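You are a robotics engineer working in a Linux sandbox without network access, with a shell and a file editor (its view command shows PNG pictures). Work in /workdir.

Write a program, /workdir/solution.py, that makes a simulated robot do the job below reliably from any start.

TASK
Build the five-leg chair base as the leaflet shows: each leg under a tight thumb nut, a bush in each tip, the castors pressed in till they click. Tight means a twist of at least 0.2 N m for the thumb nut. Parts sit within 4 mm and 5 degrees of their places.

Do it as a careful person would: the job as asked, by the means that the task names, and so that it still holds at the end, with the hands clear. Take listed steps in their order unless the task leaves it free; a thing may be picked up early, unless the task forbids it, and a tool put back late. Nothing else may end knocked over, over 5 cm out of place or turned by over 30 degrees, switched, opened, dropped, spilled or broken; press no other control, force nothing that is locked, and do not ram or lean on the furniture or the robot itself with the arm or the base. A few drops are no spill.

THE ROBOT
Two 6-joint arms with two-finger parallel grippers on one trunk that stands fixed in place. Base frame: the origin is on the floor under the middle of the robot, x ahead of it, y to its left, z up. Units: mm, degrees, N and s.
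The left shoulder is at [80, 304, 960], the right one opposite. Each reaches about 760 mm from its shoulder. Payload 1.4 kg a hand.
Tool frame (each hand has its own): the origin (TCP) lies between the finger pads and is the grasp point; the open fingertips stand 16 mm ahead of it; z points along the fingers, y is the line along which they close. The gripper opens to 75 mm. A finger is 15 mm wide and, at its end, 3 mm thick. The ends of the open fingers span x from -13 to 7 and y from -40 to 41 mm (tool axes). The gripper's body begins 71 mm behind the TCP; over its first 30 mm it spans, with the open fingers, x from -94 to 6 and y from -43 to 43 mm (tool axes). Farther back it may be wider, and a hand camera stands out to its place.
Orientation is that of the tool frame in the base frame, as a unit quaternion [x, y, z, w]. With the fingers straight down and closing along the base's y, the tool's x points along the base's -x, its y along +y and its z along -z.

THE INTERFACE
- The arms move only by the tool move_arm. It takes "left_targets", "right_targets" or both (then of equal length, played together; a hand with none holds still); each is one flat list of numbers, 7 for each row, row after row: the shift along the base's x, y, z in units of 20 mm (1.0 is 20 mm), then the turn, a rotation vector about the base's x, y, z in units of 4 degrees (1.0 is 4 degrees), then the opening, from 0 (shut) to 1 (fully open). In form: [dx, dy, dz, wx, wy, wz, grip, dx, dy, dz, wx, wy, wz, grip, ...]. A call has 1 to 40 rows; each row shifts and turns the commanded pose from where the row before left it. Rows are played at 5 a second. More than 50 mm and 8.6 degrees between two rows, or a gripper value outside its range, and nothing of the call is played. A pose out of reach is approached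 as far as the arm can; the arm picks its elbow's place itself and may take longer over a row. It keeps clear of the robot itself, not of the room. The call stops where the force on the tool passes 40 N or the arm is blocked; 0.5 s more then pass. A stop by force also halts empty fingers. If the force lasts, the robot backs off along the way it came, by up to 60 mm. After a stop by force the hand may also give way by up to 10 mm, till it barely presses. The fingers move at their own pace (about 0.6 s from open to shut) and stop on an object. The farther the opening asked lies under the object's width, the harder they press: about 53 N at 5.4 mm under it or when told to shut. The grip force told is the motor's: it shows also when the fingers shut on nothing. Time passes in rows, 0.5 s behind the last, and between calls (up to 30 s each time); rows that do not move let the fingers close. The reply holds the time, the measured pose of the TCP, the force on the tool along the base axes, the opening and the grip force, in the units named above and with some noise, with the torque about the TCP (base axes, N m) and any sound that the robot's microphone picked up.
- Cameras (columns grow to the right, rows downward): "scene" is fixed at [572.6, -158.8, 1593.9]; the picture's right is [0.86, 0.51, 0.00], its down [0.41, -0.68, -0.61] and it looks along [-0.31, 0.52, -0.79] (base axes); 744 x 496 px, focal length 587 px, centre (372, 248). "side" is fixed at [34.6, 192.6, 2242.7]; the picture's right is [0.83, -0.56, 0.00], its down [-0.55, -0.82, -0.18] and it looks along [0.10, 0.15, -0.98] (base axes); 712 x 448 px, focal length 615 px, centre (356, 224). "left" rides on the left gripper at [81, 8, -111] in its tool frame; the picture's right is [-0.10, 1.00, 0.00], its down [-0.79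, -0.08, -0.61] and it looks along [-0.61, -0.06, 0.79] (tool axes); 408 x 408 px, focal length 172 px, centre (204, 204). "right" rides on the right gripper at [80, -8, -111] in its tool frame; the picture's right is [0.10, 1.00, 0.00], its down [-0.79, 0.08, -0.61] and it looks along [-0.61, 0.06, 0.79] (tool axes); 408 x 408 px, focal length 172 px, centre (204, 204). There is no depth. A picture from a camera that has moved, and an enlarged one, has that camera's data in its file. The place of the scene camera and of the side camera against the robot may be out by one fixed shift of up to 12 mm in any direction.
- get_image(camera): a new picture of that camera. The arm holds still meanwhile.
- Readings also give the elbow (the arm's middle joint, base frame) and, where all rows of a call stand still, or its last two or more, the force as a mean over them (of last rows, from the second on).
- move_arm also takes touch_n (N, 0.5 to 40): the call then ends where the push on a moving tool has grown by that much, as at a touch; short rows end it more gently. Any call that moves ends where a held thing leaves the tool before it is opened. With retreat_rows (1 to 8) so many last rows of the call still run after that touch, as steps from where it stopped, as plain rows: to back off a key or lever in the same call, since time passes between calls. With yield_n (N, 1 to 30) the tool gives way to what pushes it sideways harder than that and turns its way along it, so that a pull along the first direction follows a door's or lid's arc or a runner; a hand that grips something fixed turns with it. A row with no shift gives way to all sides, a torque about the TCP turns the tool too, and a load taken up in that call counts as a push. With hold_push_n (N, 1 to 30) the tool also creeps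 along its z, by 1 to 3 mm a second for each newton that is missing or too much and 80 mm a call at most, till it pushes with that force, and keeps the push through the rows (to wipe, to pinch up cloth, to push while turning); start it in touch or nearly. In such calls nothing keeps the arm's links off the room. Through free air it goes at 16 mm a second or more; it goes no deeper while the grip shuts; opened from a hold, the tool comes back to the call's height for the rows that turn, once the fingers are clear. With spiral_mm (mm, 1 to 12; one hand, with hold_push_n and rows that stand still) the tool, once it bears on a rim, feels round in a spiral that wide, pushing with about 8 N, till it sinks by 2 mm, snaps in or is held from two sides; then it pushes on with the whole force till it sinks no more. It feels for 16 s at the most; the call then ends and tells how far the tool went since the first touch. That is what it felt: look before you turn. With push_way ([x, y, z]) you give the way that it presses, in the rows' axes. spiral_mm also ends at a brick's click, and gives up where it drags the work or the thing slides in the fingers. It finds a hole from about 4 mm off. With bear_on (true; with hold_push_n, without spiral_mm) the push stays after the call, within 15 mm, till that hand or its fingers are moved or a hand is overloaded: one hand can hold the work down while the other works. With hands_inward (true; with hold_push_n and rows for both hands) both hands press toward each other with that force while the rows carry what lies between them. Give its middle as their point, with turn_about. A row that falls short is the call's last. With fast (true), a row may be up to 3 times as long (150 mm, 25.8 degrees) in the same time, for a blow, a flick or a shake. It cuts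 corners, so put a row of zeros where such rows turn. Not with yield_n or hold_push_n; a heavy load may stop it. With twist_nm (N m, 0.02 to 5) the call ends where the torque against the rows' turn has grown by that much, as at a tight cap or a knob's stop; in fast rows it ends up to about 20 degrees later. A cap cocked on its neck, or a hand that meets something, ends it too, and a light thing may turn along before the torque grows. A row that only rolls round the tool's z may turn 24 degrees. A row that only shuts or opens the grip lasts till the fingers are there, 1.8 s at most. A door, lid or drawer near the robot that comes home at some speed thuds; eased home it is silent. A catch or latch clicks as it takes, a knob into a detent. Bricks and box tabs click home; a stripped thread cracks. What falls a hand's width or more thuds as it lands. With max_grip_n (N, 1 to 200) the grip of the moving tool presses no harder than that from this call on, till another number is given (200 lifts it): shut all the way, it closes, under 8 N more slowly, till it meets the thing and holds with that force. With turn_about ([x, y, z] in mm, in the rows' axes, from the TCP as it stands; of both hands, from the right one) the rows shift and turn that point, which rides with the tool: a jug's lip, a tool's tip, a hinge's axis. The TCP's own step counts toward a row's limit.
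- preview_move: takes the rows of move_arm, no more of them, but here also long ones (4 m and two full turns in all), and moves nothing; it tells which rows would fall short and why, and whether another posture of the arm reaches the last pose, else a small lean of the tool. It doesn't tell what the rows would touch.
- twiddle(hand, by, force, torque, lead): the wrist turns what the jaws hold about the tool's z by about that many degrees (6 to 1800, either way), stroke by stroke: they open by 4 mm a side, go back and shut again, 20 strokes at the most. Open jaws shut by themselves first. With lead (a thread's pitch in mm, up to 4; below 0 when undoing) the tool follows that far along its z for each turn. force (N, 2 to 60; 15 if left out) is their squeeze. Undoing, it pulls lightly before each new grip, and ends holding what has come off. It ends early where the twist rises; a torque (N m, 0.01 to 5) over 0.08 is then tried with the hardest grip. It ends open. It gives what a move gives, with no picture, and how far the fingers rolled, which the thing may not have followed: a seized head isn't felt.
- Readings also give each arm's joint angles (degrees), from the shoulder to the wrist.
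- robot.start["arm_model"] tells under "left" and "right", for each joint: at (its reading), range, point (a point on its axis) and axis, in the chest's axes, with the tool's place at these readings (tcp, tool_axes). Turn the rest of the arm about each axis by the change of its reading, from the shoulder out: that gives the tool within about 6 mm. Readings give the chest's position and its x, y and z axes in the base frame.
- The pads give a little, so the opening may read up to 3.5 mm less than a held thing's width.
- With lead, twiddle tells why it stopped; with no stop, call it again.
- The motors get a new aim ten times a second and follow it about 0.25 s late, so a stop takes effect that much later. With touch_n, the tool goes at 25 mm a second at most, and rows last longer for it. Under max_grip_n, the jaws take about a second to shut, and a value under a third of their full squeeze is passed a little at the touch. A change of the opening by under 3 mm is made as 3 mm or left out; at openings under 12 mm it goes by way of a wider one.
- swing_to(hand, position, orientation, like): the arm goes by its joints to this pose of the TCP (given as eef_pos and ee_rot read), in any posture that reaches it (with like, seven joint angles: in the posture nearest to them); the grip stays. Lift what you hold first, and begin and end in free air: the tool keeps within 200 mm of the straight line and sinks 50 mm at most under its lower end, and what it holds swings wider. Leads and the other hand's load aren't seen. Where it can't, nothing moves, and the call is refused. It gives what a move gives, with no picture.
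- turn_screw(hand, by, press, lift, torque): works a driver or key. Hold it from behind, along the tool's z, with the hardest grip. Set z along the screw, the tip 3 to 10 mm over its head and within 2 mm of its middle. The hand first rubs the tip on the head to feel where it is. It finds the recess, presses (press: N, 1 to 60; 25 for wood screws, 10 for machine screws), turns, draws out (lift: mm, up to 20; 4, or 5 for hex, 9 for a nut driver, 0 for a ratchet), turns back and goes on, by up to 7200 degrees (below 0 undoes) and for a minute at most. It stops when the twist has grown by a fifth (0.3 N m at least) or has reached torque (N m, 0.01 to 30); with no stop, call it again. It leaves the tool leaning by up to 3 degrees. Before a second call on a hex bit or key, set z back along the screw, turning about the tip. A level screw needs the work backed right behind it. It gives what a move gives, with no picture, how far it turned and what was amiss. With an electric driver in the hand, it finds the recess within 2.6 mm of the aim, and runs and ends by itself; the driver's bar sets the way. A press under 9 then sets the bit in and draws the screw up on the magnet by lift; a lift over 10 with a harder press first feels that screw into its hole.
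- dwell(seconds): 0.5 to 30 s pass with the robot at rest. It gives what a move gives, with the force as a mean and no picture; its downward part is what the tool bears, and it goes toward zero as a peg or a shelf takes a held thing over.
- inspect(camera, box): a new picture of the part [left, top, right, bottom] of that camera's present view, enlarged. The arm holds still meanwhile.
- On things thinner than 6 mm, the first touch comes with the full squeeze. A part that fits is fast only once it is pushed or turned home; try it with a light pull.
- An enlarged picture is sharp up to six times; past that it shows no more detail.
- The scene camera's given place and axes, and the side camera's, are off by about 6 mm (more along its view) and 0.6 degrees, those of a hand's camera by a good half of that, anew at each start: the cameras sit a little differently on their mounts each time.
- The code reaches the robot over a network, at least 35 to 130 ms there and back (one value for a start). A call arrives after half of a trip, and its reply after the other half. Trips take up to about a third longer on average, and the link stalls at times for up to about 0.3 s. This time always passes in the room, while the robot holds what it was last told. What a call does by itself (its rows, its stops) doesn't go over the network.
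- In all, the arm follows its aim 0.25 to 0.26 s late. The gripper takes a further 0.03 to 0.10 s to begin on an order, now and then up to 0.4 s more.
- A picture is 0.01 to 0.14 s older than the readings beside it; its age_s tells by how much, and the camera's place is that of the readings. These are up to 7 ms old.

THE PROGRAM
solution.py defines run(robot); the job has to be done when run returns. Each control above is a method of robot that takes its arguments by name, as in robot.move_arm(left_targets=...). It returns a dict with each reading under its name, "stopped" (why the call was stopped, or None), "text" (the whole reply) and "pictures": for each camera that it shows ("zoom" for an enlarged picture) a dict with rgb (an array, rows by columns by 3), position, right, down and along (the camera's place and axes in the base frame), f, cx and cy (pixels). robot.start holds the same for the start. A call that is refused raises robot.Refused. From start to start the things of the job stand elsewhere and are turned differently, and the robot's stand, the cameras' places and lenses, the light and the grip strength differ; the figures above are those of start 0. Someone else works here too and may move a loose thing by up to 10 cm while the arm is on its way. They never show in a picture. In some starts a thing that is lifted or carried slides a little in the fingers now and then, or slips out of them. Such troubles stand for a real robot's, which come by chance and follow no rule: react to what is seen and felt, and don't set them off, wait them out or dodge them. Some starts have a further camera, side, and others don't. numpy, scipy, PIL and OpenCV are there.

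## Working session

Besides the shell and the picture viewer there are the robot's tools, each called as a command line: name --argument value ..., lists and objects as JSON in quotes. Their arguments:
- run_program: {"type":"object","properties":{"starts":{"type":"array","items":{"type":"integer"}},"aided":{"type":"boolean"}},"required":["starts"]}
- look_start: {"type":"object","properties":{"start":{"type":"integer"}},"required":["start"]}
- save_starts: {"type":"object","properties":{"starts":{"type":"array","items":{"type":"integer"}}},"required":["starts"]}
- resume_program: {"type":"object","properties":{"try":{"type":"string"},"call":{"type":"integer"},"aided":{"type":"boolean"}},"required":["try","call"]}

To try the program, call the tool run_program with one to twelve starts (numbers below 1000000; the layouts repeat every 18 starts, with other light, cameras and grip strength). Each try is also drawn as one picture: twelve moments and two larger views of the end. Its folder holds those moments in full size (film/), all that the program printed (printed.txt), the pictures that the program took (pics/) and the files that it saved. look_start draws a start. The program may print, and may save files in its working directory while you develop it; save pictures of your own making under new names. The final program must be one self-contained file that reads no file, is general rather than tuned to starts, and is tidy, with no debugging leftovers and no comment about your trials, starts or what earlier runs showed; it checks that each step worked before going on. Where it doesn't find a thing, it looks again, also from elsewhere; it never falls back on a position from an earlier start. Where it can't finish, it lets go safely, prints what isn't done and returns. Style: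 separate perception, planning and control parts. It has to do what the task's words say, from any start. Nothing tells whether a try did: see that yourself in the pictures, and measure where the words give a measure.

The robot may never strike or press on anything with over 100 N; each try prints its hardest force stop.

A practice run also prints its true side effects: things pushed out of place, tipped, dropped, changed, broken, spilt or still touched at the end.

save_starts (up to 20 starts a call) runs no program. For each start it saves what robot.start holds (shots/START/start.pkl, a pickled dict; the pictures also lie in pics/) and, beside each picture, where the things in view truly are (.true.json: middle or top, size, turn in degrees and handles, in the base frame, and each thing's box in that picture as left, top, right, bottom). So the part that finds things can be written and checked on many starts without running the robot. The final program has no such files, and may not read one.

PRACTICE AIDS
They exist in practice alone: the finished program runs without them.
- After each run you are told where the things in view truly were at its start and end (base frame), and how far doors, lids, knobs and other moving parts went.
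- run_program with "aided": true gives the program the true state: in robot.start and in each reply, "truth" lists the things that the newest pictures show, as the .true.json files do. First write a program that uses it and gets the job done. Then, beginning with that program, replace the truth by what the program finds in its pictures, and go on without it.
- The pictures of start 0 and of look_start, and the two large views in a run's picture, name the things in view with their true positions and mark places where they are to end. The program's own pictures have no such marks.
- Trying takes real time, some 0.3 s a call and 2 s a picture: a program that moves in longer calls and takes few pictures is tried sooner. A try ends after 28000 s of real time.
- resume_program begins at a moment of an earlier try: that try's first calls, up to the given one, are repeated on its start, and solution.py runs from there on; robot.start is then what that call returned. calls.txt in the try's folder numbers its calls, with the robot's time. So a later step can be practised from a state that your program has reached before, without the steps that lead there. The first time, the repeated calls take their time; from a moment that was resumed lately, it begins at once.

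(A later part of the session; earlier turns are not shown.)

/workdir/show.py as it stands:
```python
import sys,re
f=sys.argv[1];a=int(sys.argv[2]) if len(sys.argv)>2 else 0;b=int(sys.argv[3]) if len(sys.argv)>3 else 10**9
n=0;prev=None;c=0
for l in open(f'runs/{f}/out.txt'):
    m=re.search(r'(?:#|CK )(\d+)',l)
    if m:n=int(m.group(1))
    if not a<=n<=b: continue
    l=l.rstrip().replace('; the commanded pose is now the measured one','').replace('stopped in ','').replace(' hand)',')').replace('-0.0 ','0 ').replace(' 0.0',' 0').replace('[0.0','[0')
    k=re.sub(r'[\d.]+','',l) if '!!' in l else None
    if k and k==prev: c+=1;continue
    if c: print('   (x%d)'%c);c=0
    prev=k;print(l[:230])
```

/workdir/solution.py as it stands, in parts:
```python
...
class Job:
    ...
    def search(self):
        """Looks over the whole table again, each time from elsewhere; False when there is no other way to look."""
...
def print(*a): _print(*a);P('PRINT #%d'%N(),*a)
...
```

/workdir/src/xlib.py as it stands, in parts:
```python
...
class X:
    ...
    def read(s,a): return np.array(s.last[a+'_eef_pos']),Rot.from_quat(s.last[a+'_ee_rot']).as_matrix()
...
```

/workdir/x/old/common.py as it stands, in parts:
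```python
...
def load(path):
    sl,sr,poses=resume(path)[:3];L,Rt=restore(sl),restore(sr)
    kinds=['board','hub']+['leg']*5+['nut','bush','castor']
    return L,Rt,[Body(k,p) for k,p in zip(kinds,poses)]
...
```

```bash
cd /workdir && python show.py 032_start2 720 1200 | grep -v '^  held' | cut -c1-170 | head -70; ls x runs | tr '\n' ' '
```

```text
  enter #724 False 0 h31.8 [-2.2 3.0 31.6 -0.2 0.1 0.4] F [-11.5 0.6 3.0]
  enter #751 False 0 h32.4 [0.1 0 32.6 -0.3 -0.4 -0.1] F [-14.6 1.5 3.0]
  enter #775 False 1.3 h33.0 [0.8 0.3 33.2 -0.5 -0.5 0] F [4.6 -0.4 5.0]
  enter #782 True -1.3 h27.7 [-2.5 2.1 27.8 0.1 0 0.7] F [-8.3 0.4 0.4]
  sink #791 False h16.0 [-2.0 3.6 16.0 -0.3 -0.1 0.7] F [0.2 0 5.9]
PRINT #791 trouble: the leg does not sink into its channel
  dest None [365. 438. 746.] t0 l t23 J5+1 J6+4 el133
  lower #808 [0.6 2.2 1.2 0.1 -0.2 0.4]
  recheck #813 True [1.0 -3.6 0 0 0 -0.4] cam[1.6 -3.3 0.9 -0.1 0.1 -0.4] leg 0.96[1.0 -3.6 0 -0.4]
survey #822 1 missing [0, 0, -1, 0] weak []
CK 822 t1247 cpu111
MOVE Pick leg [366 437 758] t0 132/0.83 c4 l t20 J5+2 J6+4 el130 op43
  recheck #825 True [-0.2 -0.1 0 0 0 -0.0] cam[2.7 -4.1 -0.5 -0.1 0.1 -0.2] leg 0.98[-0.2 -0.1 0 -0.0]
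  lower #827 [0.2 -0.1 0.5 0 0.3 -0.0]
  take True w24.3/24.9 [-0.2 0.2 0.9 -0.2 0.2 0.1]
  dest 2 [596. 285. 772.] t0 l t20 J5+11 J6+34 el50
  enter #858 False 0 h31.0 [-1.1 -0.4 31.1 0.2 0 -0.1] F [6.8 -0.4 6.7]
  enter #878 True 0 h27.9 [-0.7 1.2 27.8 -0.1 0 0.1] F [4.8 -1.3 0.8]
  sink #881 True h-0.3 [-1.0 1.5 -0.5 0 0.2 0.2] F [-7.7 -0.2 2.3]
  verify #886 leg 2 cam[-0.6 -0.3 0.1 0.2 0 -0.0] hub 0.99[-0.1 -0.2 0 0.1] leg 0.93[-1.2 0.1 0 0] legyaw -0.08
CK 886 t1311 cpu115
MOVE Drag leg [490 567 760] t82 124/0.82 c0 l t30 J5-0 J6-12 el89 op0
  recheck #889 False [-1.4 -2.3 0 0 0 -0.7] cam[0.9 -0.5 -1.7 -0.3 -0.1 0] leg 0.32[-1.4 -2.3 0 -0.7]
PRINT #889 trouble: the leg is not where it was
survey #901 1 missing [0, 0, -1, 0] weak []
CK 901 t1343 cpu132
MOVE Pick leg [466 563 759] t0 117/0.70 c18 l t0 J5-1 J6+53 el54 op43
  recheck #904 True [-0.6 -0.6 0 0 0 -0.1] cam[3.1 -3.9 0.4 -0.2 -0.2 -0.1] leg 0.95[-0.6 -0.6 0 -0.1]
  lower #909 [-0.5 -0.2 1.6 -0.1 0.1 0.2]
  take True w24.7/24.9 [-0.2 -0.1 -0.7 0.3 1.2 -0.3]
  dest None [352.  66. 746.] t0 l t1 J5-3 J6-104 el108
  lower #922 [-0.1 -1.5 1.8 -0.5 0.2 -0.0]
  recheck #927 True [0.8 1.4 -1.6 0.5 -0.1 0.2] cam[0.2 0.6 0.5 -0.2 -0.2 0.1] leg 0.86[0.8 1.1 0 0.3]
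CK 927 t1386 cpu134
MOVE Pick leg [352  66 757] t0 117/0.70 c7 l t30 J5+27 J6+71 el109 op43
  recheck #930 True [0.8 -0.5 0 0 0 0] cam[2.3 -1.1 -1.2 0 0 0.1] leg 0.97[0.8 -0.5 0 0]
  lower #932 [-1.3 -0.5 -0.2 0.5 0.4 -0.1]
  take True w24.7/24.9 [-1.3 0 0.4 -0.1 -0.2 -0.2]
  dest 1 [596. 147. 772.] t0 l t30 J5-12 J6-22 el62
  enter #960 False 0 h30.2 [-2.6 0.1 29.7 0.2 0.4 -0.2] F [-6.3 1.6 4.3]
  enter #989 False 0 h32.1 [-0.6 0.8 31.8 0.2 0.2 -0.1] F [3.7 -0.9 6.3]
  enter #1022 False 1.3 h31.2 [1.5 -1.1 31.6 -0.5 -0.1 0.2] F [5.6 -1.5 2.5]
  enter #1054 False -1.3 h33.2 [-1.7 1.1 32.8 0.2 0.2 0] F [-3.7 1.0 4.9]
  enter #1084 False 2.6 h30.0 [-0.5 3.8 29.5 0.5 0.3 0.3] F [-0.2 -0.5 1.5]
  enter #1111 True -2.6 h22.9 [-24.2 41.8 28.5 -4.0 -6.4 -2.9] F [1.4 -1.2 4.4]
  sink #1120 False h38.2 [-57.9 38.3 69.0 -22.4 -26.8 -17.9] F [0.9 -10.8 17.5]
PRINT #1120 trouble: the leg does not sink into its channel
  dest None
Traceback (most recent call last):
  File "solution.py", line 2469, in attempt
    step(*arguments)
    ~~~~^^^^^^^^^^^^
  File "solution.py", line 2455, in carry_out
    self.fitter.fit(move.arm, place, pose)
    ~~~~~~~~~~~~~~~^^^^^^^^^^^^^^^^^^^^^^^
  File "solution.py", line 2265, in fit
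    raise Trouble("the leg does not sink into its channel")
<run_path>.Trouble: the leg does not sink into its channel

During handling of the above exception, another exception occurred:

Traceback (most recent call last):
  File "solution.py", line 2576, in run
    try: main(R)
         ~~~~^^^
  File "solution.py", line 2670, in main
    try: JOB.do()
         ~~~~~~^^
  File "solution.py", line 2424, in do
    self.fit_all(kind)
runs: 002_start3 003_start4 005_start4 006_start11 006_start16 006_start3 007_start16 007_start3 008_start4 009_start4 010_start4 011_start4 012_start4 013_start4 014_start4 015_start4 016_start4 017_start4 018_start4 019_start4 020_start4 021_start4 022_start4 023_start4 024_start4 025_start4 027_start0 027_start10 027_start13 027_start14 027_start16 027_start17 027_start2 027_start3 027_start6 027_start7 027_start8 028_start18 028_start19 028_start20 028_start21 028_start22 028_start23 028_start24 028_start25 028_start26 029_start27 029_start28 029_start29 029_start30 029_start31 029_start32 029_start33 029_start34 029_start35 030_start2 030_start4 031_start2 031_start4 032_start2 032_start4  x: hooks.py old s1.py 
```

```bash
cd /workdir && python - <<'E'
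import os,glob,re,collections
d='runs/032_start2/'
L=open(d+'calls.txt').read().split('\n')
print(L[:3],L[330:334])
ev=[]
for f in glob.glob(d+'o0*.jpg')+glob.glob(d+'o1*.jpg')+glob.glob(d+'ck_*'):
    n=int(re.search(r'(\d+)',os.path.basename(f)).group(1));ev.append((n,os.path.getmtime(f)))
ev.sort();t0=os.path.getmtime(d+'solution.py')
import pickle
log=pickle.load(open(d+'log.pkl','rb'))
import numpy as np
A=[];b=[]
for (n0,a),(n1,c) in zip(ev,ev[1:]):
    if n1==n0: continue
    seg=log[n0+1:n1+1];cnt=collections.Counter(s[0] for s in seg)
    ts=[s[2]['time_s'] for s in log[n0:n1+1] if 'time_s' in s[2]]
    A.append([cnt['move_arm']+cnt['swing_to'],cnt['get_image'],cnt['inspect'],ts[-1]-ts[0]]);b.append(c-a)
A=np.array(A);b=np.array(b)
print(A.sum(0),b.sum(),np.linalg.lstsq(A,b,rcond=None)[0])
for n,t in ev[::25]: print(n,round(t-t0),log[n][2].get('time_s'))
E
```

```text
['1 2.6 s move_arm', '2 5.8 s move_arm', '3 5.9 s get_image'] ['331 641.5 s move_arm', '332 642.9 s move_arm', '333 644.1 s move_arm', '334 646.5 s move_arm']Traceback (most recent call last):
  File "<stdin>", line 17, in <module>
IndexError: list index out of range
```

```bash
cd /workdir && cat > rt.py <<'E'
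import os,glob,re,collections,sys,pickle
import numpy as np
d='runs/%s/'%sys.argv[1]
ev=[]
for f in glob.glob(d+'o[01]*.jpg')+glob.glob(d+'ck_*'):
    n=int(re.search(r'(\d+)',os.path.basename(f)).group(1));ev.append((n,os.path.getmtime(f)))
ev.sort();t0=os.path.getmtime(d+'solution.py')
log=pickle.load(open(d+'log.pkl','rb'))
A=[];b=[]
for (n0,a),(n1,c) in zip(ev,ev[1:]):
    if n1==n0: continue
    seg=log[n0+1:n1+1];cnt=collections.Counter(s[0] for s in seg)
    ts=[s[2]['time_s'] for s in log[n0:n1+1] if 'time_s' in s[2]]
    if len(ts)<2: continue
    A.append([cnt['move_arm']+cnt['swing_to'],cnt['get_image'],cnt['inspect'],ts[-1]-ts[0]]);b.append(c-a)
A=np.array(A);b=np.array(b)
print(A.sum(0),b.sum(),np.linalg.lstsq(A,b,rcond=None)[0])
for n,t in ev[::25]: print(n,round(t-t0),log[min(n,len(log)-1)][2].get('time_s'))
E
python rt.py 032_start2; python rt.py 032_start4;  ps aux | grep python | head -5; nproc
```

```text
[637.   72.   69.  929.5] 2337.8954536914825 [ -3.47776941  21.67494424 -18.59763496   4.61466028]
60 102 None
266 1233 None
459 1794 None
591 2043 None
716 2251 None
852 2470 None
975 2695 None
[353.   36.   32.  553.9] 1627.8050498962402 [ -0.19584772  12.84721043 -19.16714105   3.35188202]
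60 101 None
265 1230 None
442 1753 None
561 1949 None
agent     6274  0.0  0.0   4320  2644 ?        S    15:54   0:00 grep python
2
```

```bash
cd /workdir && cat > jl.py <<'E'
import pickle,sys,numpy as np,glob
np.set_printoptions(precision=1,suppress=True,linewidth=250)
d=glob.glob('runs/'+sys.argv[1]+'*')[0];log=pickle.load(open(d+'/log.pkl','rb'));base=int(sys.argv[4]) if len(sys.argv)>4 else 0
s=sys.argv[5] if len(sys.argv)>5 else 'left'
for n in range(int(sys.argv[2]),int(sys.argv[3])+1):
    name,k,r=log[n-base]
    if 'time_s' not in r or name in('get_image','inspect'): print(n,name);continue
    t=np.reshape(k.get(s+'_targets',np.zeros(7)),(-1,7))
    print(n,len(t),'d',(t[:,:6].sum(0)*[20,20,20,4,4,4]),'p',np.array(r[s+'_eef_pos']),'q',np.array(r[s+'_joint angles']),'F',np.round(r[s+'_contact_force']).astype(int),(r['stopped'] or '')[15:50])
E
python jl.py 032_start2 318 334; python jl.py 032_start2 114 125; grep -n "HUB\|CHANNEL\|STUD\|LEG_" m/20_models.py | head -30; sed -n '/^def hub_shape/,/^def nut_shape/p' m/20_models.py
```

```text
318 21 d [ 40.1 341.3 -82.1  40.5  42.2 -73.7] p [539.2 539.1 803.7] q [ -19.3   58.3    0.    60.9   54.3   99.7 -113.3] F [-13  -5   1] 
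319 get_image
320 inspect
321 8 d [  1.   -0.7 -32.4  -0.9  -1.3  -0.1] p [542.2 540.3 778.2] q [ -19.3   60.1    0.    63.7   48.6   99.5 -114. ] F [-2 -2  3] 
322 3 d [ 1.6  0.8  9.6  2.3 -1.6 -0.1] p [536.  538.1 768.5] q [ -19.3   60.     0.    66.1   46.8   99.7 -113.9] F [10  3 -1] 
323 3 d [-6.1 -2.1 -9.8 -0.   0.7  0. ] p [537.1 539.  768.5] q [ -19.1   59.4    0.    67.9   44.5  100.4 -113.9] F [10  3  2] 
324 3 d [ 1.1  0.9  0.   1.1 -0.9 -0. ] p [536.9 538.8 768.8] q [ -18.9   58.6    0.    69.8   42.6  101.1 -113.9] F [8 2 2] 
325 3 d [-0.2 -0.2  0.3  0.9 -0.6 -0.1] p [537.2 539.6 769.2] q [ -18.7   58.3    0.    70.7   41.3  101.8 -113.9] F [10  2  2] 
326 3 d [ 0.3  0.8  0.4  0.9 -0.4 -0. ] p [537.2 539.9 769.5] q [ -18.5   57.8    0.    72.1   39.6  102.6 -113.9] F [9 1 2] 
327 3 d [ 0.1  0.3  0.3  1.  -0.5 -0.1] p [537.2 539.9 770. ] q [ -18.4   57.     0.    74.    37.5  103.2 -113.9] F [8 2 3] 
328 3 d [ 0.   0.   0.5  0.9 -0.8 -0. ] p [537.5 540.7 770.2] q [ -18.3   56.6    0.    75.2   35.9  103.8 -113.9] F [9 1 2] 
329 3 d [ 0.3  0.8  0.2  0.8 -0.6  0. ] p [537.8 542.  770.4] q [ -18.2   56.3    0.    76.3   34.2  104.7 -113.9] F [9 2 2] 
330 3 d [ 0.3  1.3  0.2  1.1 -0.5  0.1] p [538.5 543.6 770.8] q [ -18.1   56.     0.    77.4   32.4  105.4 -113.9] F [9 1 2] 
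331 3 d [ 0.7  1.6  0.4  1.  -0.8  0.1] p [539.4 544.9 771.2] q [ -18.    55.8    0.    78.2   30.9  106.2 -113.9] F [8 2 2] 
332 4 d [ -3.4  -0.1 -11.6   0.6   0.7   0.1] p [539.9 546.4 770.9] q [ -17.7   55.7    0.    79.4   28.7  107.7 -113.9] F [2 0 4] 
333 3 d [ 4.8  2.9 11.7  2.1 -1.8  0.1] p [539.6 546.7 772.1] q [ -17.6   55.4    0.    80.3   27.6  108.1 -113.9] F [8 1 4] 
334 9 d [ 5.1  1.6 50.   1.1 -2.   0.2] p [537.  545.2 791.9] q [ -17.5   52.3    0.    81.2   29.6  108.2 -113.9] F [ 6  2 -6] 
114 5 d [ -5.    0.2 -14.2   0.2   1.9  -0.1] p [499.4 200.1 804. ] q [12.7 41.6  0.  88.1 33.2 90.8  4.1] F [-3  1  2] 
115 3 d [ 4.1 -1.2 11.  -0.3 -1.5 -0.1] p [499.5 200.7 804.9] q [12.7 41.6  0.  88.1 33.3 90.9  4.1] F [ 0 -1 -1] 
116 3 d [-35.    5.6  -8.1   0.9   4.4  -0.2] p [497.  199.7 804.5] q [12.9 39.4  0.  92.3 29.1 91.2  4. ] F [12 -3  0] 
117 3 d [-13.2   3.2  -7.2   0.6   0.5  -0.2] p [495.8 200.2 803.7] q [13.1 37.7  0.  95.7 25.3 91.5  3.9] F [11 -4  1] 
118 3 d [-17.3   3.7  -6.7   0.6   1.9  -0.2] p [494.4 200.7 803.4] q [13.1 36.4  0.  98.6 22.  91.7  3.8] F [12 -4  1] 
119 3 d [-12.2   2.3  -6.    0.2   0.9  -0.2] p [493.7 200.7 802.8] q [ 13.2  35.2   0.  101.2  18.8  91.9   3.8] F [13 -4  2] 
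120 3 d [-6.7  1.6 -3.6  0.2  0.2 -0.1] p [493.2 200.8 802.5] q [ 13.3  34.4   0.  103.1  16.6  92.1   3.7] F [14 -4  3] 
121 3 d [-10.7   2.3 -10.7   0.5   1.8  -0.1] p [492.3 200.4 801.5] q [ 13.4  34.1   0.  104.   15.5  92.1   3.7] F [11 -3  6] 
122 3 d [-12.3   4.3  -5.2   0.8   1.9  -0.1] p [490.1 201.4 799.6] q [ 13.4  33.7   0.  105.3  14.3  92.3   3.6] F [12 -4  8] 
123 3 d [-14.8  -0.5  -5.   -0.4   2.3   0.3] p [496.1 199.7 803.7] q [ 13.5  33.2   0.  105.6  12.6  92.5   3.5] F [2 0 1] 3 (left hand): the arm was blocked;
124 6 d [-120.6   26.1  -53.6    5.2   25.    -0.5] p [495.7 199.7 803.5] q [ 13.6  32.7   0.  106.9  11.   92.6   3.4] F [3 0 1] 6 (left hand): the arm was blocked;
125 6 d [-120.8   26.6  -54.3    5.3   25.2   -0.4] p [495.3 199.7 803.7] q [ 13.7  32.3   0.  108.    9.5  92.7   3.4] F [2 0 0] 6 (left hand): the arm was blocked;
11:STUD_RADIUS = 58.0          # from the middle of the hub
12:STUD_TOP = 60.0
14:CHANNEL_FLOOR = 26.0
15:LEG_HEIGHT = 22.0
16:LEG_HOLE, LEG_SOCKET = -60.7, 69.3
112:        shape.block((30, 87.7), (-16.6, 16.6), (15, CHANNEL_FLOOR))
113:        for z in (15, CHANNEL_FLOOR):
116:            shape.block((34, 87.7), sorted((13.6 * side, 16.6 * side)), (CHANNEL_FLOOR, 37.7))
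122:        shape.rod(STUD_RADIUS, (CHANNEL_FLOOR, STUD_TOP - 1), 3.9)
123:        shape.outline(STUD_RADIUS, (CHANNEL_FLOOR, STUD_TOP - 2), 3.9, 7)
124:        shape.circle(STUD_RADIUS, STUD_TOP, 2.9, 6)
125:        shape.circle(0, CHANNEL_FLOOR, 46, 3, (22, 50))
128:    shape.rod(0, (15, CHANNEL_FLOOR), 46)
129:    shape.rod(0, (CHANNEL_FLOOR, 47.4), 29.6)
138:    shape.block((-83.5, LEG_SOCKET), (-12.45, 12.45), (0, LEG_HEIGHT))
139:    shape.rod(LEG_SOCKET, (0, LEG_HEIGHT), 14.4)
140:    shape.outline(LEG_SOCKET, (0, LEG_HEIGHT), 14.4, 4)
141:    for z in (0, LEG_HEIGHT - 0.3):
145:        shape.circle(LEG_SOCKET, z, 14.4, 18, (-120, 120))
147:        shape.line([-83.5, y, 0], [-83.5, y, LEG_HEIGHT], 4)
148:    for z in (0.8, LEG_HEIGHT - 0.8):
149:        shape.circle(LEG_HOLE, z, 4.55, 14)
150:    shape.circle(LEG_SOCKET, LEG_HEIGHT - 1.05, 8.55, 24)
def hub_shape():
    """The hub on its star-shaped jig; the origin lies under its middle."""
    shape = Shape()
    for k in range(5):
        shape.frame = turn_z(72 * k)
        shape.block((30, 200), (-22, 22), (4, 15))
        shape.box((172.2, 197.8), (-18.8, 18.8), (15, 25.5), (5, 6, 2))
        shape.block((30, 87.7), (-16.6, 16.6), (15, CHANNEL_FLOOR))
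        for z in (15, CHANNEL_FLOOR):
            shape.line([87.7, -16.6, z], [87.7, 16.6, z], 5)
        for side in (-1, 1):
            shape.block((34, 87.7), sorted((13.6 * side, 16.6 * side)), (CHANNEL_FLOOR, 37.7))
            for z in (4, 15):
                shape.line([50, 21.8 * side, z], [200, 21.8 * side, z], 10)
            shape.line([45, 16.6 * side, 15], [87.7, 16.6 * side, 15], 5)
            shape.line([34, 16.6 * side, 37.7], [87.7, 16.6 * side, 37.7], 7)
            shape.line([87.7, 16.6 * side, 15], [87.7, 16.6 * side, 37.7], 3)
        shape.rod(STUD_RADIUS, (CHANNEL_FLOOR, STUD_TOP - 1), 3.9)
        shape.outline(STUD_RADIUS, (CHANNEL_FLOOR, STUD_TOP - 2), 3.9, 7)
        shape.circle(STUD_RADIUS, STUD_TOP, 2.9, 6)
        shape.circle(0, CHANNEL_FLOOR, 46, 3, (22, 50))
    shape.frame = np.eye(4)
    shape.rod(0, (0, 15), 56)
    shape.rod(0, (15, CHANNEL_FLOOR), 46)
    shape.rod(0, (CHANNEL_FLOOR, 47.4), 29.6)
    shape.circle(0, 47.4, 29.6, 36)
    shape.circle(0, 47.4, 25.0, 36)
    return shape


def leg_shape():
    """A leg along x with the socket at +x; the origin is under its middle."""
    shape = Shape()
    shape.block((-83.5, LEG_SOCKET), (-12.45, 12.45), (0, LEG_HEIGHT))
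    shape.rod(LEG_SOCKET, (0, LEG_HEIGHT), 14.4)
    shape.outline(LEG_SOCKET, (0, LEG_HEIGHT), 14.4, 4)
    for z in (0, LEG_HEIGHT - 0.3):
        for y in (-12.45, 12.45):
            shape.line([-83.5, y, z], [61, y, z], 18)
        shape.line([-83.5, -12.45, z], [-83.5, 12.45, z], 6)
        shape.circle(LEG_SOCKET, z, 14.4, 18, (-120, 120))
    for y in (-12.45, 12.45):
        shape.line([-83.5, y, 0], [-83.5, y, LEG_HEIGHT], 4)
    for z in (0.8, LEG_HEIGHT - 0.8):
        shape.circle(LEG_HOLE, z, 4.55, 14)
    shape.circle(LEG_SOCKET, LEG_HEIGHT - 1.05, 8.55, 24)
    return shape


def nut_shape():
```

```bash
cd /workdir && ls x/old | tr '\n' ' '; grep -l "hub" x/old/* | tr '\n' ' '; for r in 008 009 010 011 012 013 014 015 016 017 018 019 020 021 022 023 024 025; do echo -n "$r: "; tail -1 runs/${r}_start4/calls.txt | tr '\n' ' '; grep -c . runs/${r}_start4/out.txt; done; for r in 027_start0 027_start17 027_start8 029_start27 029_start35; do stat -c '%y %n' runs/$r/solution.py runs/$r/log.pkl; done
```

```text
common.py e1.py e10.py e2.py e3.py e4.py e5.py e6.py e7.py e8.py e9.py x/old/common.py x/old/e1.py x/old/e10.py x/old/e2.py x/old/e3.py x/old/e4.py x/old/e5.py x/old/e6.py x/old/e7.py x/old/e8.py x/old/e9.py 008: 26 26.7 s move_arm 25
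009: 78 167.7 s move_arm 39
010: 38 58.8 s move_arm 27
011: 40 67.5 s inspect 35
012: 2 5.3 s move_arm 21
013: 222 393.6 s move_arm 014: 155 166.5 s inspect 150
015: 210 298.9 s inspect 32
016: 279 429.0 s get_image 54
017: 298 412.8 s get_image 41
018: 306 460.7 s get_image 39
019: 369 542.1 s inspect 50
020: 356 530.7 s inspect 47
021: 365 547.2 s move_arm 20
022: 420 586.4 s inspect 54
023: 434 601.7 s move_arm 24
024: 440 615.4 s inspect 12
025: 430 612.3 s move_arm 25
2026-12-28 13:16:06.460747964 +0000 runs/027_start0/solution.py
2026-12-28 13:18:33.514039235 +0000 runs/027_start0/log.pkl
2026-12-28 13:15:12.044958343 +0000 runs/027_start17/solution.py
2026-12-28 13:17:55.872496993 +0000 runs/027_start17/log.pkl
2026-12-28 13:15:11.887764811 +0000 runs/027_start8/solution.py
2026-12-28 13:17:54.212613705 +0000 runs/027_start8/log.pkl
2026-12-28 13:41:14.139764730 +0000 runs/029_start27/solution.py
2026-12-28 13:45:13.307829596 +0000 runs/029_start27/log.pkl
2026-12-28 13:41:22.536159665 +0000 runs/029_start35/solution.py
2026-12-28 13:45:25.170543751 +0000 runs/029_start35/log.pklgrep: runs/013_start4/out.txt: No such file or directory
```

```bash
cd /workdir && grep -il "pull\|slide" x/old/*.py runs/0[012]*_start4/out.txt; python - <<'E'
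import pickle,numpy as np,glob
np.set_printoptions(precision=1,suppress=True,linewidth=250)
for d in sorted(glob.glob('runs/0[012]*_start4')):
    try: log=pickle.load(open(d+'/log.pkl','rb'))
    except Exception as e: print(d,'nolog');continue
    idx=[i for i,l in enumerate(log) if isinstance(l[2],dict) and l[2].get('left_finger_force',0)>20 and l[2].get('left_grip_width',0)>52]
    if idx: print(d,idx)
E
```

```text
runs/023_start4/out.txt
runs/003_start4 nolog
runs/008_start4 nolog
```

```bash
cd /workdir && cut -c1-200 runs/023_start4/out.txt | head -30; tail -45 runs/023_start4/solution.py | cut -c1-220
```

```text
shut #2 t591 [368.77  42.51 849.08]  F [-5.6 -5.1 -1.2] M [ 0.02 -0.08  0.08] w 48.2/57
turn #3 t593 [374.82  38.92 847.87] err [ 5.37 -4.68 -1.2  -1.16  0.44 -7.28] F [-14.3 -12.9   0. ] M [ 1.32 -1.04 -1.46] w 48.4/57
([381.0, 35.0, 818.0], -38.0, 0, [782.0, 853.0]) ([370.0, 44.0, 792.0], -76.0, 0, [781.0, 803.0])
turn #5 t594 [402.49  28.72 848.01] err [ 25.64 -14.76   0.13  -1.79  -2.19 -13.5 ] F [-12.4 -17.2  -0.1] M [ 1.53 -0.93 -2.14] w 48.4/57
([412.0, 24.0, 818.0], -32.0, 0, [783.0, 854.0]) ([400.0, 31.0, 793.0], -71.0, 0, [782.0, 804.0])
turn #7 t596 [434.01  26.66 847.16] err [ 27.68 -16.7   -0.84  -0.94  -2.8  -13.76] F [ -7.2 -13.1  -1.8] M [ 1.51 -0.69 -1.97] w 48.4/57
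([445.0, 22.0, 818.0], -26.0, 0, [783.0, 854.0]) ([433.0, 28.0, 793.0], -65.0, 0, [782.0, 804.0])
pull 4 #9 t598 [437.31  25.34 847.73]  F [ 8.2  6.2 -2.4] M [ 0.15 -0.1  -0.1 ] w 48.4/57
([445.0, 22.0, 818.0], -26.0, 0, [782.0, 853.0]) ([433.0, 28.0, 792.0], -65.0, 0, [781.0, 803.0])
pull 8 #11 t600 [437.87  24.13 849.52]  F [ -6.8  -5.7 -10.6] M [-0.16  0.12 -0.06] w 48.4/57
([445.0, 22.0, 819.0], -26.0, 0, [783.0, 855.0]) ([433.0, 28.0, 793.0], -65.0, 0, [782.0, 805.0])
Traceback (most recent call last):
  File "solution.py", line 1007, in run
    try: main(R)
         ~~~~^^^
  File "solution.py", line 1117, in main
    A.set_grip(0,2);A.set_grip(70);lin(A,shift(z=40)@A.tool)
                                   ~~~^^^^^^^^^^^^^^^^^^^^^^
  File "solution.py", line 1017, in lin
    def lin(a,T,step=12,**k): return a.follow(a.line(T,step),**k)
                                              ~~~~~~^^^^^^^^
  File "solution.py", line 924, in line
    raise Trouble("out of reach")
<run_path>.Trouble: out of reach

    return grasp
def load(path):
    sl,sr,poses=resume(path)[:3];L,Rt=restore(sl),restore(sr)
    kinds=['board','hub']+['leg']*5+['nut','bush','castor']
    return L,Rt,[Body(k,p) for k,p in zip(kinds,poses)]
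def yawof(T): return heading(-T[:3,0])
def about(p,a,dz=0): return shift(p[0],p[1],dz)@turn_z(a)@shift(-p[0],-p[1],0)
def anchor(a):
    T=forward(a.side,a.joints+a.bias);r=a.call('swing_to',hand=a.side,position=T[:3,3].tolist(),orientation=Rotation.from_matrix(T[:3,:3]).as_quat().tolist());a.command=T;show(a,'anchor',r)
def tr(*names):
    R.get_image(camera='side');return [(t['centre'],t['yaw'],t['tilt']) for n in names for t in [t for t in R.last['truth'] if n in t['name']][:1]]
STIFF=np.array([80,80,80,40,10,10.])
def lead(a,F,point=None,q=None):
    J=jacobian(a.side,a.joints if q is None else q,point)[:3];return np.degrees(np.degrees(J.T@F)/1000/STIFF)
def trr(name,near):
    T=[t for t in R.last['truth'] if name in t['name']]
    if not T: return None
    t=min(T,key=lambda t:length(np.array(t['centre'])-near));return t['centre'],t['yaw'],t['tilt'],t['foot_top_z']

def main(R):
    L,A,B=load('/workdir/runs/022_start4/ck_j.pkl');board,hub,leg=B[:3];nut,bush=B[7:9];cas=B[9]
    T=cas.pose@hand_pose([6,0,42],0);lin(A,T,5);A.set_grip(0);show(A,'shut');c=cas.position
    for by in(10,20,20):
        T=A.tool;r=A.follow(A.joints_for(np.array([about(c,by*i/4)@T for i in range(1,5)])),free=False);show(A,'turn',r,about(c,by)@T);R.get_image(camera='right');P(trr('braked',c),trr('bush',c))
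    for F in(4,8):
        r=A.send([A.joints+A.bias+lead(A,[0,0,F])]*4);show(A,'pull %d'%F,r);R.get_image(camera='right');P(trr('braked',c),trr('bush',c))
    A.set_grip(0,2);A.set_grip(70);lin(A,shift(z=40)@A.tool)
    S=shoulder('right')
    def far(z,tilt,r=690,h=-12): return hand_pose([S[0]+r*np.cos(np.radians(h)),S[1]+r*np.sin(np.radians(h)),z],h,tilt)
    goto(A,far(950,0,350,20));goto(A,far(880,65),grip=40)
    for cam in('scene','side'):
        try:
            p=R.get_image(camera=cam)['pictures'][cam];v=View(p,Camera(stated_camera_pose(p)));box=Lens(p).box_round(v.local(transform(A.tool,[20,0,-80])),130)
            if box: R.inspect(camera=cam,box=box)
        except R.Refused as e: P(e)
    for z in(820,800,785,775,765,758):
        r=lin(A,far(z,65),5,free=False);show(A,'z %d'%z,r,far(z,65));P('   cam',transform(A.tool@A.errors.mount(),[0,0,0]))
        if z in(800,758): A.look()
    lin(A,far(880,65));goto(A,hand_pose([330,-150,930],90,60,90))
    for cam in('scene','side'):
        try:
            p=R.get_image(camera=cam)['pictures'][cam];v=View(p,Camera(stated_camera_pose(p)));box=Lens(p).box_round(v.local(transform(A.tool,[20,0,-80])),130)
            if box: R.inspect(camera=cam,box=box)
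        except R.Refused as e: P(e)
```

```bash
cd /workdir && python show.py 032_start2 826 886; python jl.py 032_start2 832 881 | cut -c1-150; ls runs/032_start2/o08[3-8]*
```

```text
  lower #827 [0.2 -0.1 0.5 0 0.3 -0.0]
  held #831 0.99 [-0.8 0.2 0 -0.2 0.4 0.1]
  take True w24.3/24.9 [-0.2 0.2 0.9 -0.2 0.2 0.1]
  dest 2 [596. 285. 772.] t0 l t20 J5+11 J6+34 el50
  held #834 0.95 [0.2 0 0.1 0 0.2 0.1]
  held #837 0.92 [0.5 -0.1 0.9 -0.1 0.8 0.2]
  held #846 0.94 [0 0 0.2 0 0 -0.1]
  held #849 0.91 [0.1 0 -0.2 -0.1 0.1 0.1]
  held #852 0.95 [-0.5 0.2 -1.0 -0.1 -0.8 -0.1]
  enter #858 False 0 h31.0 [-1.1 -0.4 31.1 0.2 0 -0.1] F [6.8 -0.4 6.7]
  held #861 0.92 [0.1 -0.1 -0.1 0.1 0.4 0.1]
  held #864 0.91 [0.5 0.1 0.5 -0.4 1.3 0.2]
  held #867 0.91 [-0.4 0.3 -0.9 -0.4 -0.7 0.1]
  held #870 0.93 [-0.1 0.1 0 -0.1 -0.2 -0.1]
  held #873 0.94 [0.1 -0.3 0.1 0.4 0.1 -0.0]
  enter #878 True 0 h27.9 [-0.7 1.2 27.8 -0.1 0 0.1] F [4.8 -1.3 0.8]
  sink #881 True h-0.3 [-1.0 1.5 -0.5 0 0.2 0.2] F [-7.7 -0.2 2.3]
  verify #886 leg 2 cam[-0.6 -0.3 0.1 0.2 0 -0.0] hub 0.99[-0.1 -0.2 0 0.1] leg 0.93[-1.2 0.1 0 0] legyaw -0.08
CK 886 t1311 cpu115
MOVE Drag leg [490 567 760] t82 124/0.82 c0 l t30 J5-0 J6-12 el89 op0
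832 18 d [ 223.3 -162.9   26.3   -1.5    2.4    5.8] p [599.  266.2 846.5] q [  4.3  61.4   0.   41.8  59.7 100.8  33.8] F [-10   1  -2] 
833 get_image
834 inspect
835 5 d [  0.1   0.9 -18.9   0.6   0.1   0.5] p [599.3 267.8 833.6] q [  4.4  62.5   0.   42.7  58.3 101.5  34.2] F [-5  1  0] 
836 get_image
837 inspect
838 3 d [ 1.3  1.2 11.9 -0.5 -0.5 -0.5] p [600.9 269.3 833.2] q [  4.4  62.4   0.   43.   57.7 102.1  34.1] F [6 0 0] 
839 3 d [ 1.6  1.5 -0.4  0.6 -0.4  0. ] p [601.3 268.4 833.3] q [  4.5  62.5   0.   42.8  57.7 102.2  34.1] F [11  0  2] 
840 3 d [ 0.4 -0.9  0.1  0.1 -0.1 -0.1] p [601.8 268.1 833.4] q [  4.5  62.4   0.   42.9  57.6 102.   34.1] F [ 8 -1  1] 
841 3 d [ 0.5 -0.3  0.1 -0.2 -0.1 -0. ] p [602.3 268.4 833.5] q [  4.4  62.4   0.   42.9  57.4 101.8  34. ] F [8 0 1] 
842 3 d [ 0.5  0.3  0.1 -0.2 -0.1 -0.1] p [602.1 268.7 833.6] q [  4.4  62.4   0.   42.9  57.5 102.   34.3] F [ 6 -1  1] 
843 3 d [-0.2  0.3  0.1  0.1  0.   0.3] p [602.1 268.  833.5] q [  4.3  62.4   0.   43.   57.5 101.6  34.3] F [ 8 -1  0] 
844 3 d [-0.  -0.7 -0.1 -0.4  0.  -0. ] p [601.8 267.6 833.1] q [  4.3  62.4   0.   42.9  57.5 101.4  34.3] F [8 0 0] 
845 get_image
846 inspect
847 4 d [ 1.4  5.1 15.8  1.3 -2.  -0.2] p [599.8 269.9 834.8] q [  4.3  60.8   0.   45.7  55.9 102.   34.2] F [16 -2 -1] 
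848 get_image
849 inspect
850 4 d [ 2.1 -2.4 10.2 -0.5 -0.8  1.1] p [600.9 270.4 839.5] q [  4.4  60.7   0.   45.   56.5 102.5  34.4] F [-4  0 -5] 
851 get_image
852 inspect
853 3 d [ -3.9  -0.3 -17.7  -0.1   1.9  -0.5] p [603.5 270.6 839.6] q [  4.1  60.8   0.   44.8  56.  101.9  34.7] F [2 0 0] 
854 3 d [ 2.6  0.2  0.1 -0.7 -0.5  0.3] p [602.8 272.5 839.4] q [  4.   60.8   0.   44.9  56.2 101.9  34.7] F [ 1  0 -2] 
855 5 d [ -6.8   2.3 -25.3   0.2   2.9   0.2] p [600.7 272.8 832.6] q [  3.9  61.2   0.   45.5  55.8 101.9  34.7] F [-10   1   0] 
856 3 d [ 4.1 -1.1 -3.5 -0.3 -0.7 -0.1] p [601.  272.7 832.2] q [  3.9  61.4   0.   45.2  56.  101.9  34.7] F [-12   0   2] 
857 3 d [-3.4  0.2 -3.8  0.1  0.7  0. ] p [601.2 272.5 832.1] q [  3.9  61.5   0.   45.1  56.  101.9  34.7] F [7 0 6] 
858 3 d [-0. -0. -0. -0.  0. -0.] p [601.1 272.5 831.8] q [  3.9  61.5   0.   45.1  56.  101.9  34.7] F [7 0 7] 
859 5 d [ 2.4  2.3 26.9 -0.6 -0.7  0.5] p [600.5 274.3 842.4] q [  3.7  61.5   0.   42.6  58.7 101.8  34.7] F [-17   1  -4] 
860 get_image
861 inspect
862 4 d [ 2.9  4.7 14.1  1.7 -2.9 -0.9] p [599.7 275.6 833. ] q [  3.7  61.    0.   45.8  55.8 102.1  34. ] F [16 -2 -1] 
863 get_image
864 inspect
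865 4 d [ 0.1 -5.9  3.1  0.1 -1.6 -0. ] p [599.9 274.  835.2] q [  4.   58.7   0.   50.   52.5 102.5  34.1] F [17 -1 -1] 
866 get_image
867 inspect
868 3 d [ -3.    2.9 -15.5  -1.6   2.6  -0.4] p [598.7 274.6 833.6] q [  3.7  58.7   0.   50.2  52.5 101.5  33.8] F [-11   0  -3] 
869 get_image
870 inspect
871 3 d [-0.7  2.4 -2.9  0.1  0.3  0.6] p [600.2 276.3 838. ] q [  3.5  58.7   0.   49.3  53.2 101.5  33.8] F [-13   0  -3] 
872 get_image
873 inspect
874 3 d [ 2.2 -2.2 10.1  0.2 -1.4 -0.2] p [602.4 275.9 837.8] q [  3.6  58.7   0.   49.4  52.5 101.9  33.9] F [ 6  0 -2] 
875 3 d [ 2.2 -0.4 -0.1  0.3 -0.6  0.1] p [602.  275.  837.8] q [  3.7  58.7   0.   49.4  52.6 102.   33.9] F [ 0 -1 -2] 
876 3 d [-0.4 -0.9 -0.   0.1  0.1 -0.1] p [600.7 274.8 837.5] q [  3.8  58.7   0.   49.5  52.9 102.   33.9] F [-1  0 -3] 
877 5 d [ -7.6   0.2 -27.    0.2   3.2  -0. ] p [599.6 274.9 831.9] q [  3.8  59.3   0.   49.5  52.8 102.   33.9] F [0 0 2] 
878 3 d [ 0.8 -0.   2.9 -0.2 -1.   0. ] p [599.1 275.5 826.4] q [  3.7  59.3   0.   50.7  51.6 101.9  33.8] F [ 5 -1  1] 
879 3 d [-2.8  0.9 -9.6 -0.1  0.6  0. ] p [598.7 275.9 816.3] q [  3.7  59.4   0.   53.   49.  102.   33.8] F [6 0 1] 
880 3 d [ -4.    0.4 -21.8   0.1   1.2   0. ] p [598.4 276.1 805.8] q [  3.7  60.    0.   54.1  47.4 102.   33.9] F [1 0 2] 
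881 3 d [ 3.8 -0.6 -6.6 -0.  -0.6 -0. ] p [598.6 276.1 798.1] q [  3.7  60.9   0.   54.2  46.7 102.   33.9] F [-8  0  2] 
runs/032_start2/o0831_held.jpg
runs/032_start2/o0834_held.jpg
runs/032_start2/o0837_held.jpg
runs/032_start2/o0846_held.jpg
runs/032_start2/o0849_held.jpg
runs/032_start2/o0852_held.jpg
runs/032_start2/o0861_held.jpg
runs/032_start2/o0864_held.jpg
runs/032_start2/o0867_held.jpg
runs/032_start2/o0870_held.jpg
runs/032_start2/o0873_held.jpg
runs/032_start2/o0886_obs.jpg
runs/032_start2/o0889_obs.jpg
```

```bash
cd /workdir && grep -n "spiral\|hold_push\|yield_n" x/old/*.py exp*.py | cut -c1-260; grep -l "spiral" runs/*/solution.py | tr '\n' ' '; for f in $(grep -l "spiral_mm" runs/*/solution.py); do d=$(dirname $f); grep -i -A1 "spiral\|felt\|sank" $d/out.txt | cut -c1-330 | head -8; done
```

```text
runs/011_start4/solution.py spiral #37 t67 [385.81 202.09 820.66] err [-2.52  2.38 28.39 -0.9  -1.21  0.49] F [ 0.1 -0.6  0.9] M [ 0.   -0.34  0.  ] w 24.7/56 left joints allow a turn about the tool's z of: [140.0, -100.0] the left tool went since the first touch: [-1.1, 0.3, -6.5] stopped in row 2 (left hand): it sank and bears again, or is held from two 
obs spiral #40 | cam  [-0.13 -0.08  0.17  0.03  0.09 -0.  ] | hub 0.95 [ 0.11  0.09  0.    0.    0.   -0.01] | leg 0.92 [ 1.27  0.06 -0.79  0.2  -5.56 -0.4 ]
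off [-0.93  2.12 26.51 -0.79 -6.78  0.04] [-1.36  2.22 33.67]
```

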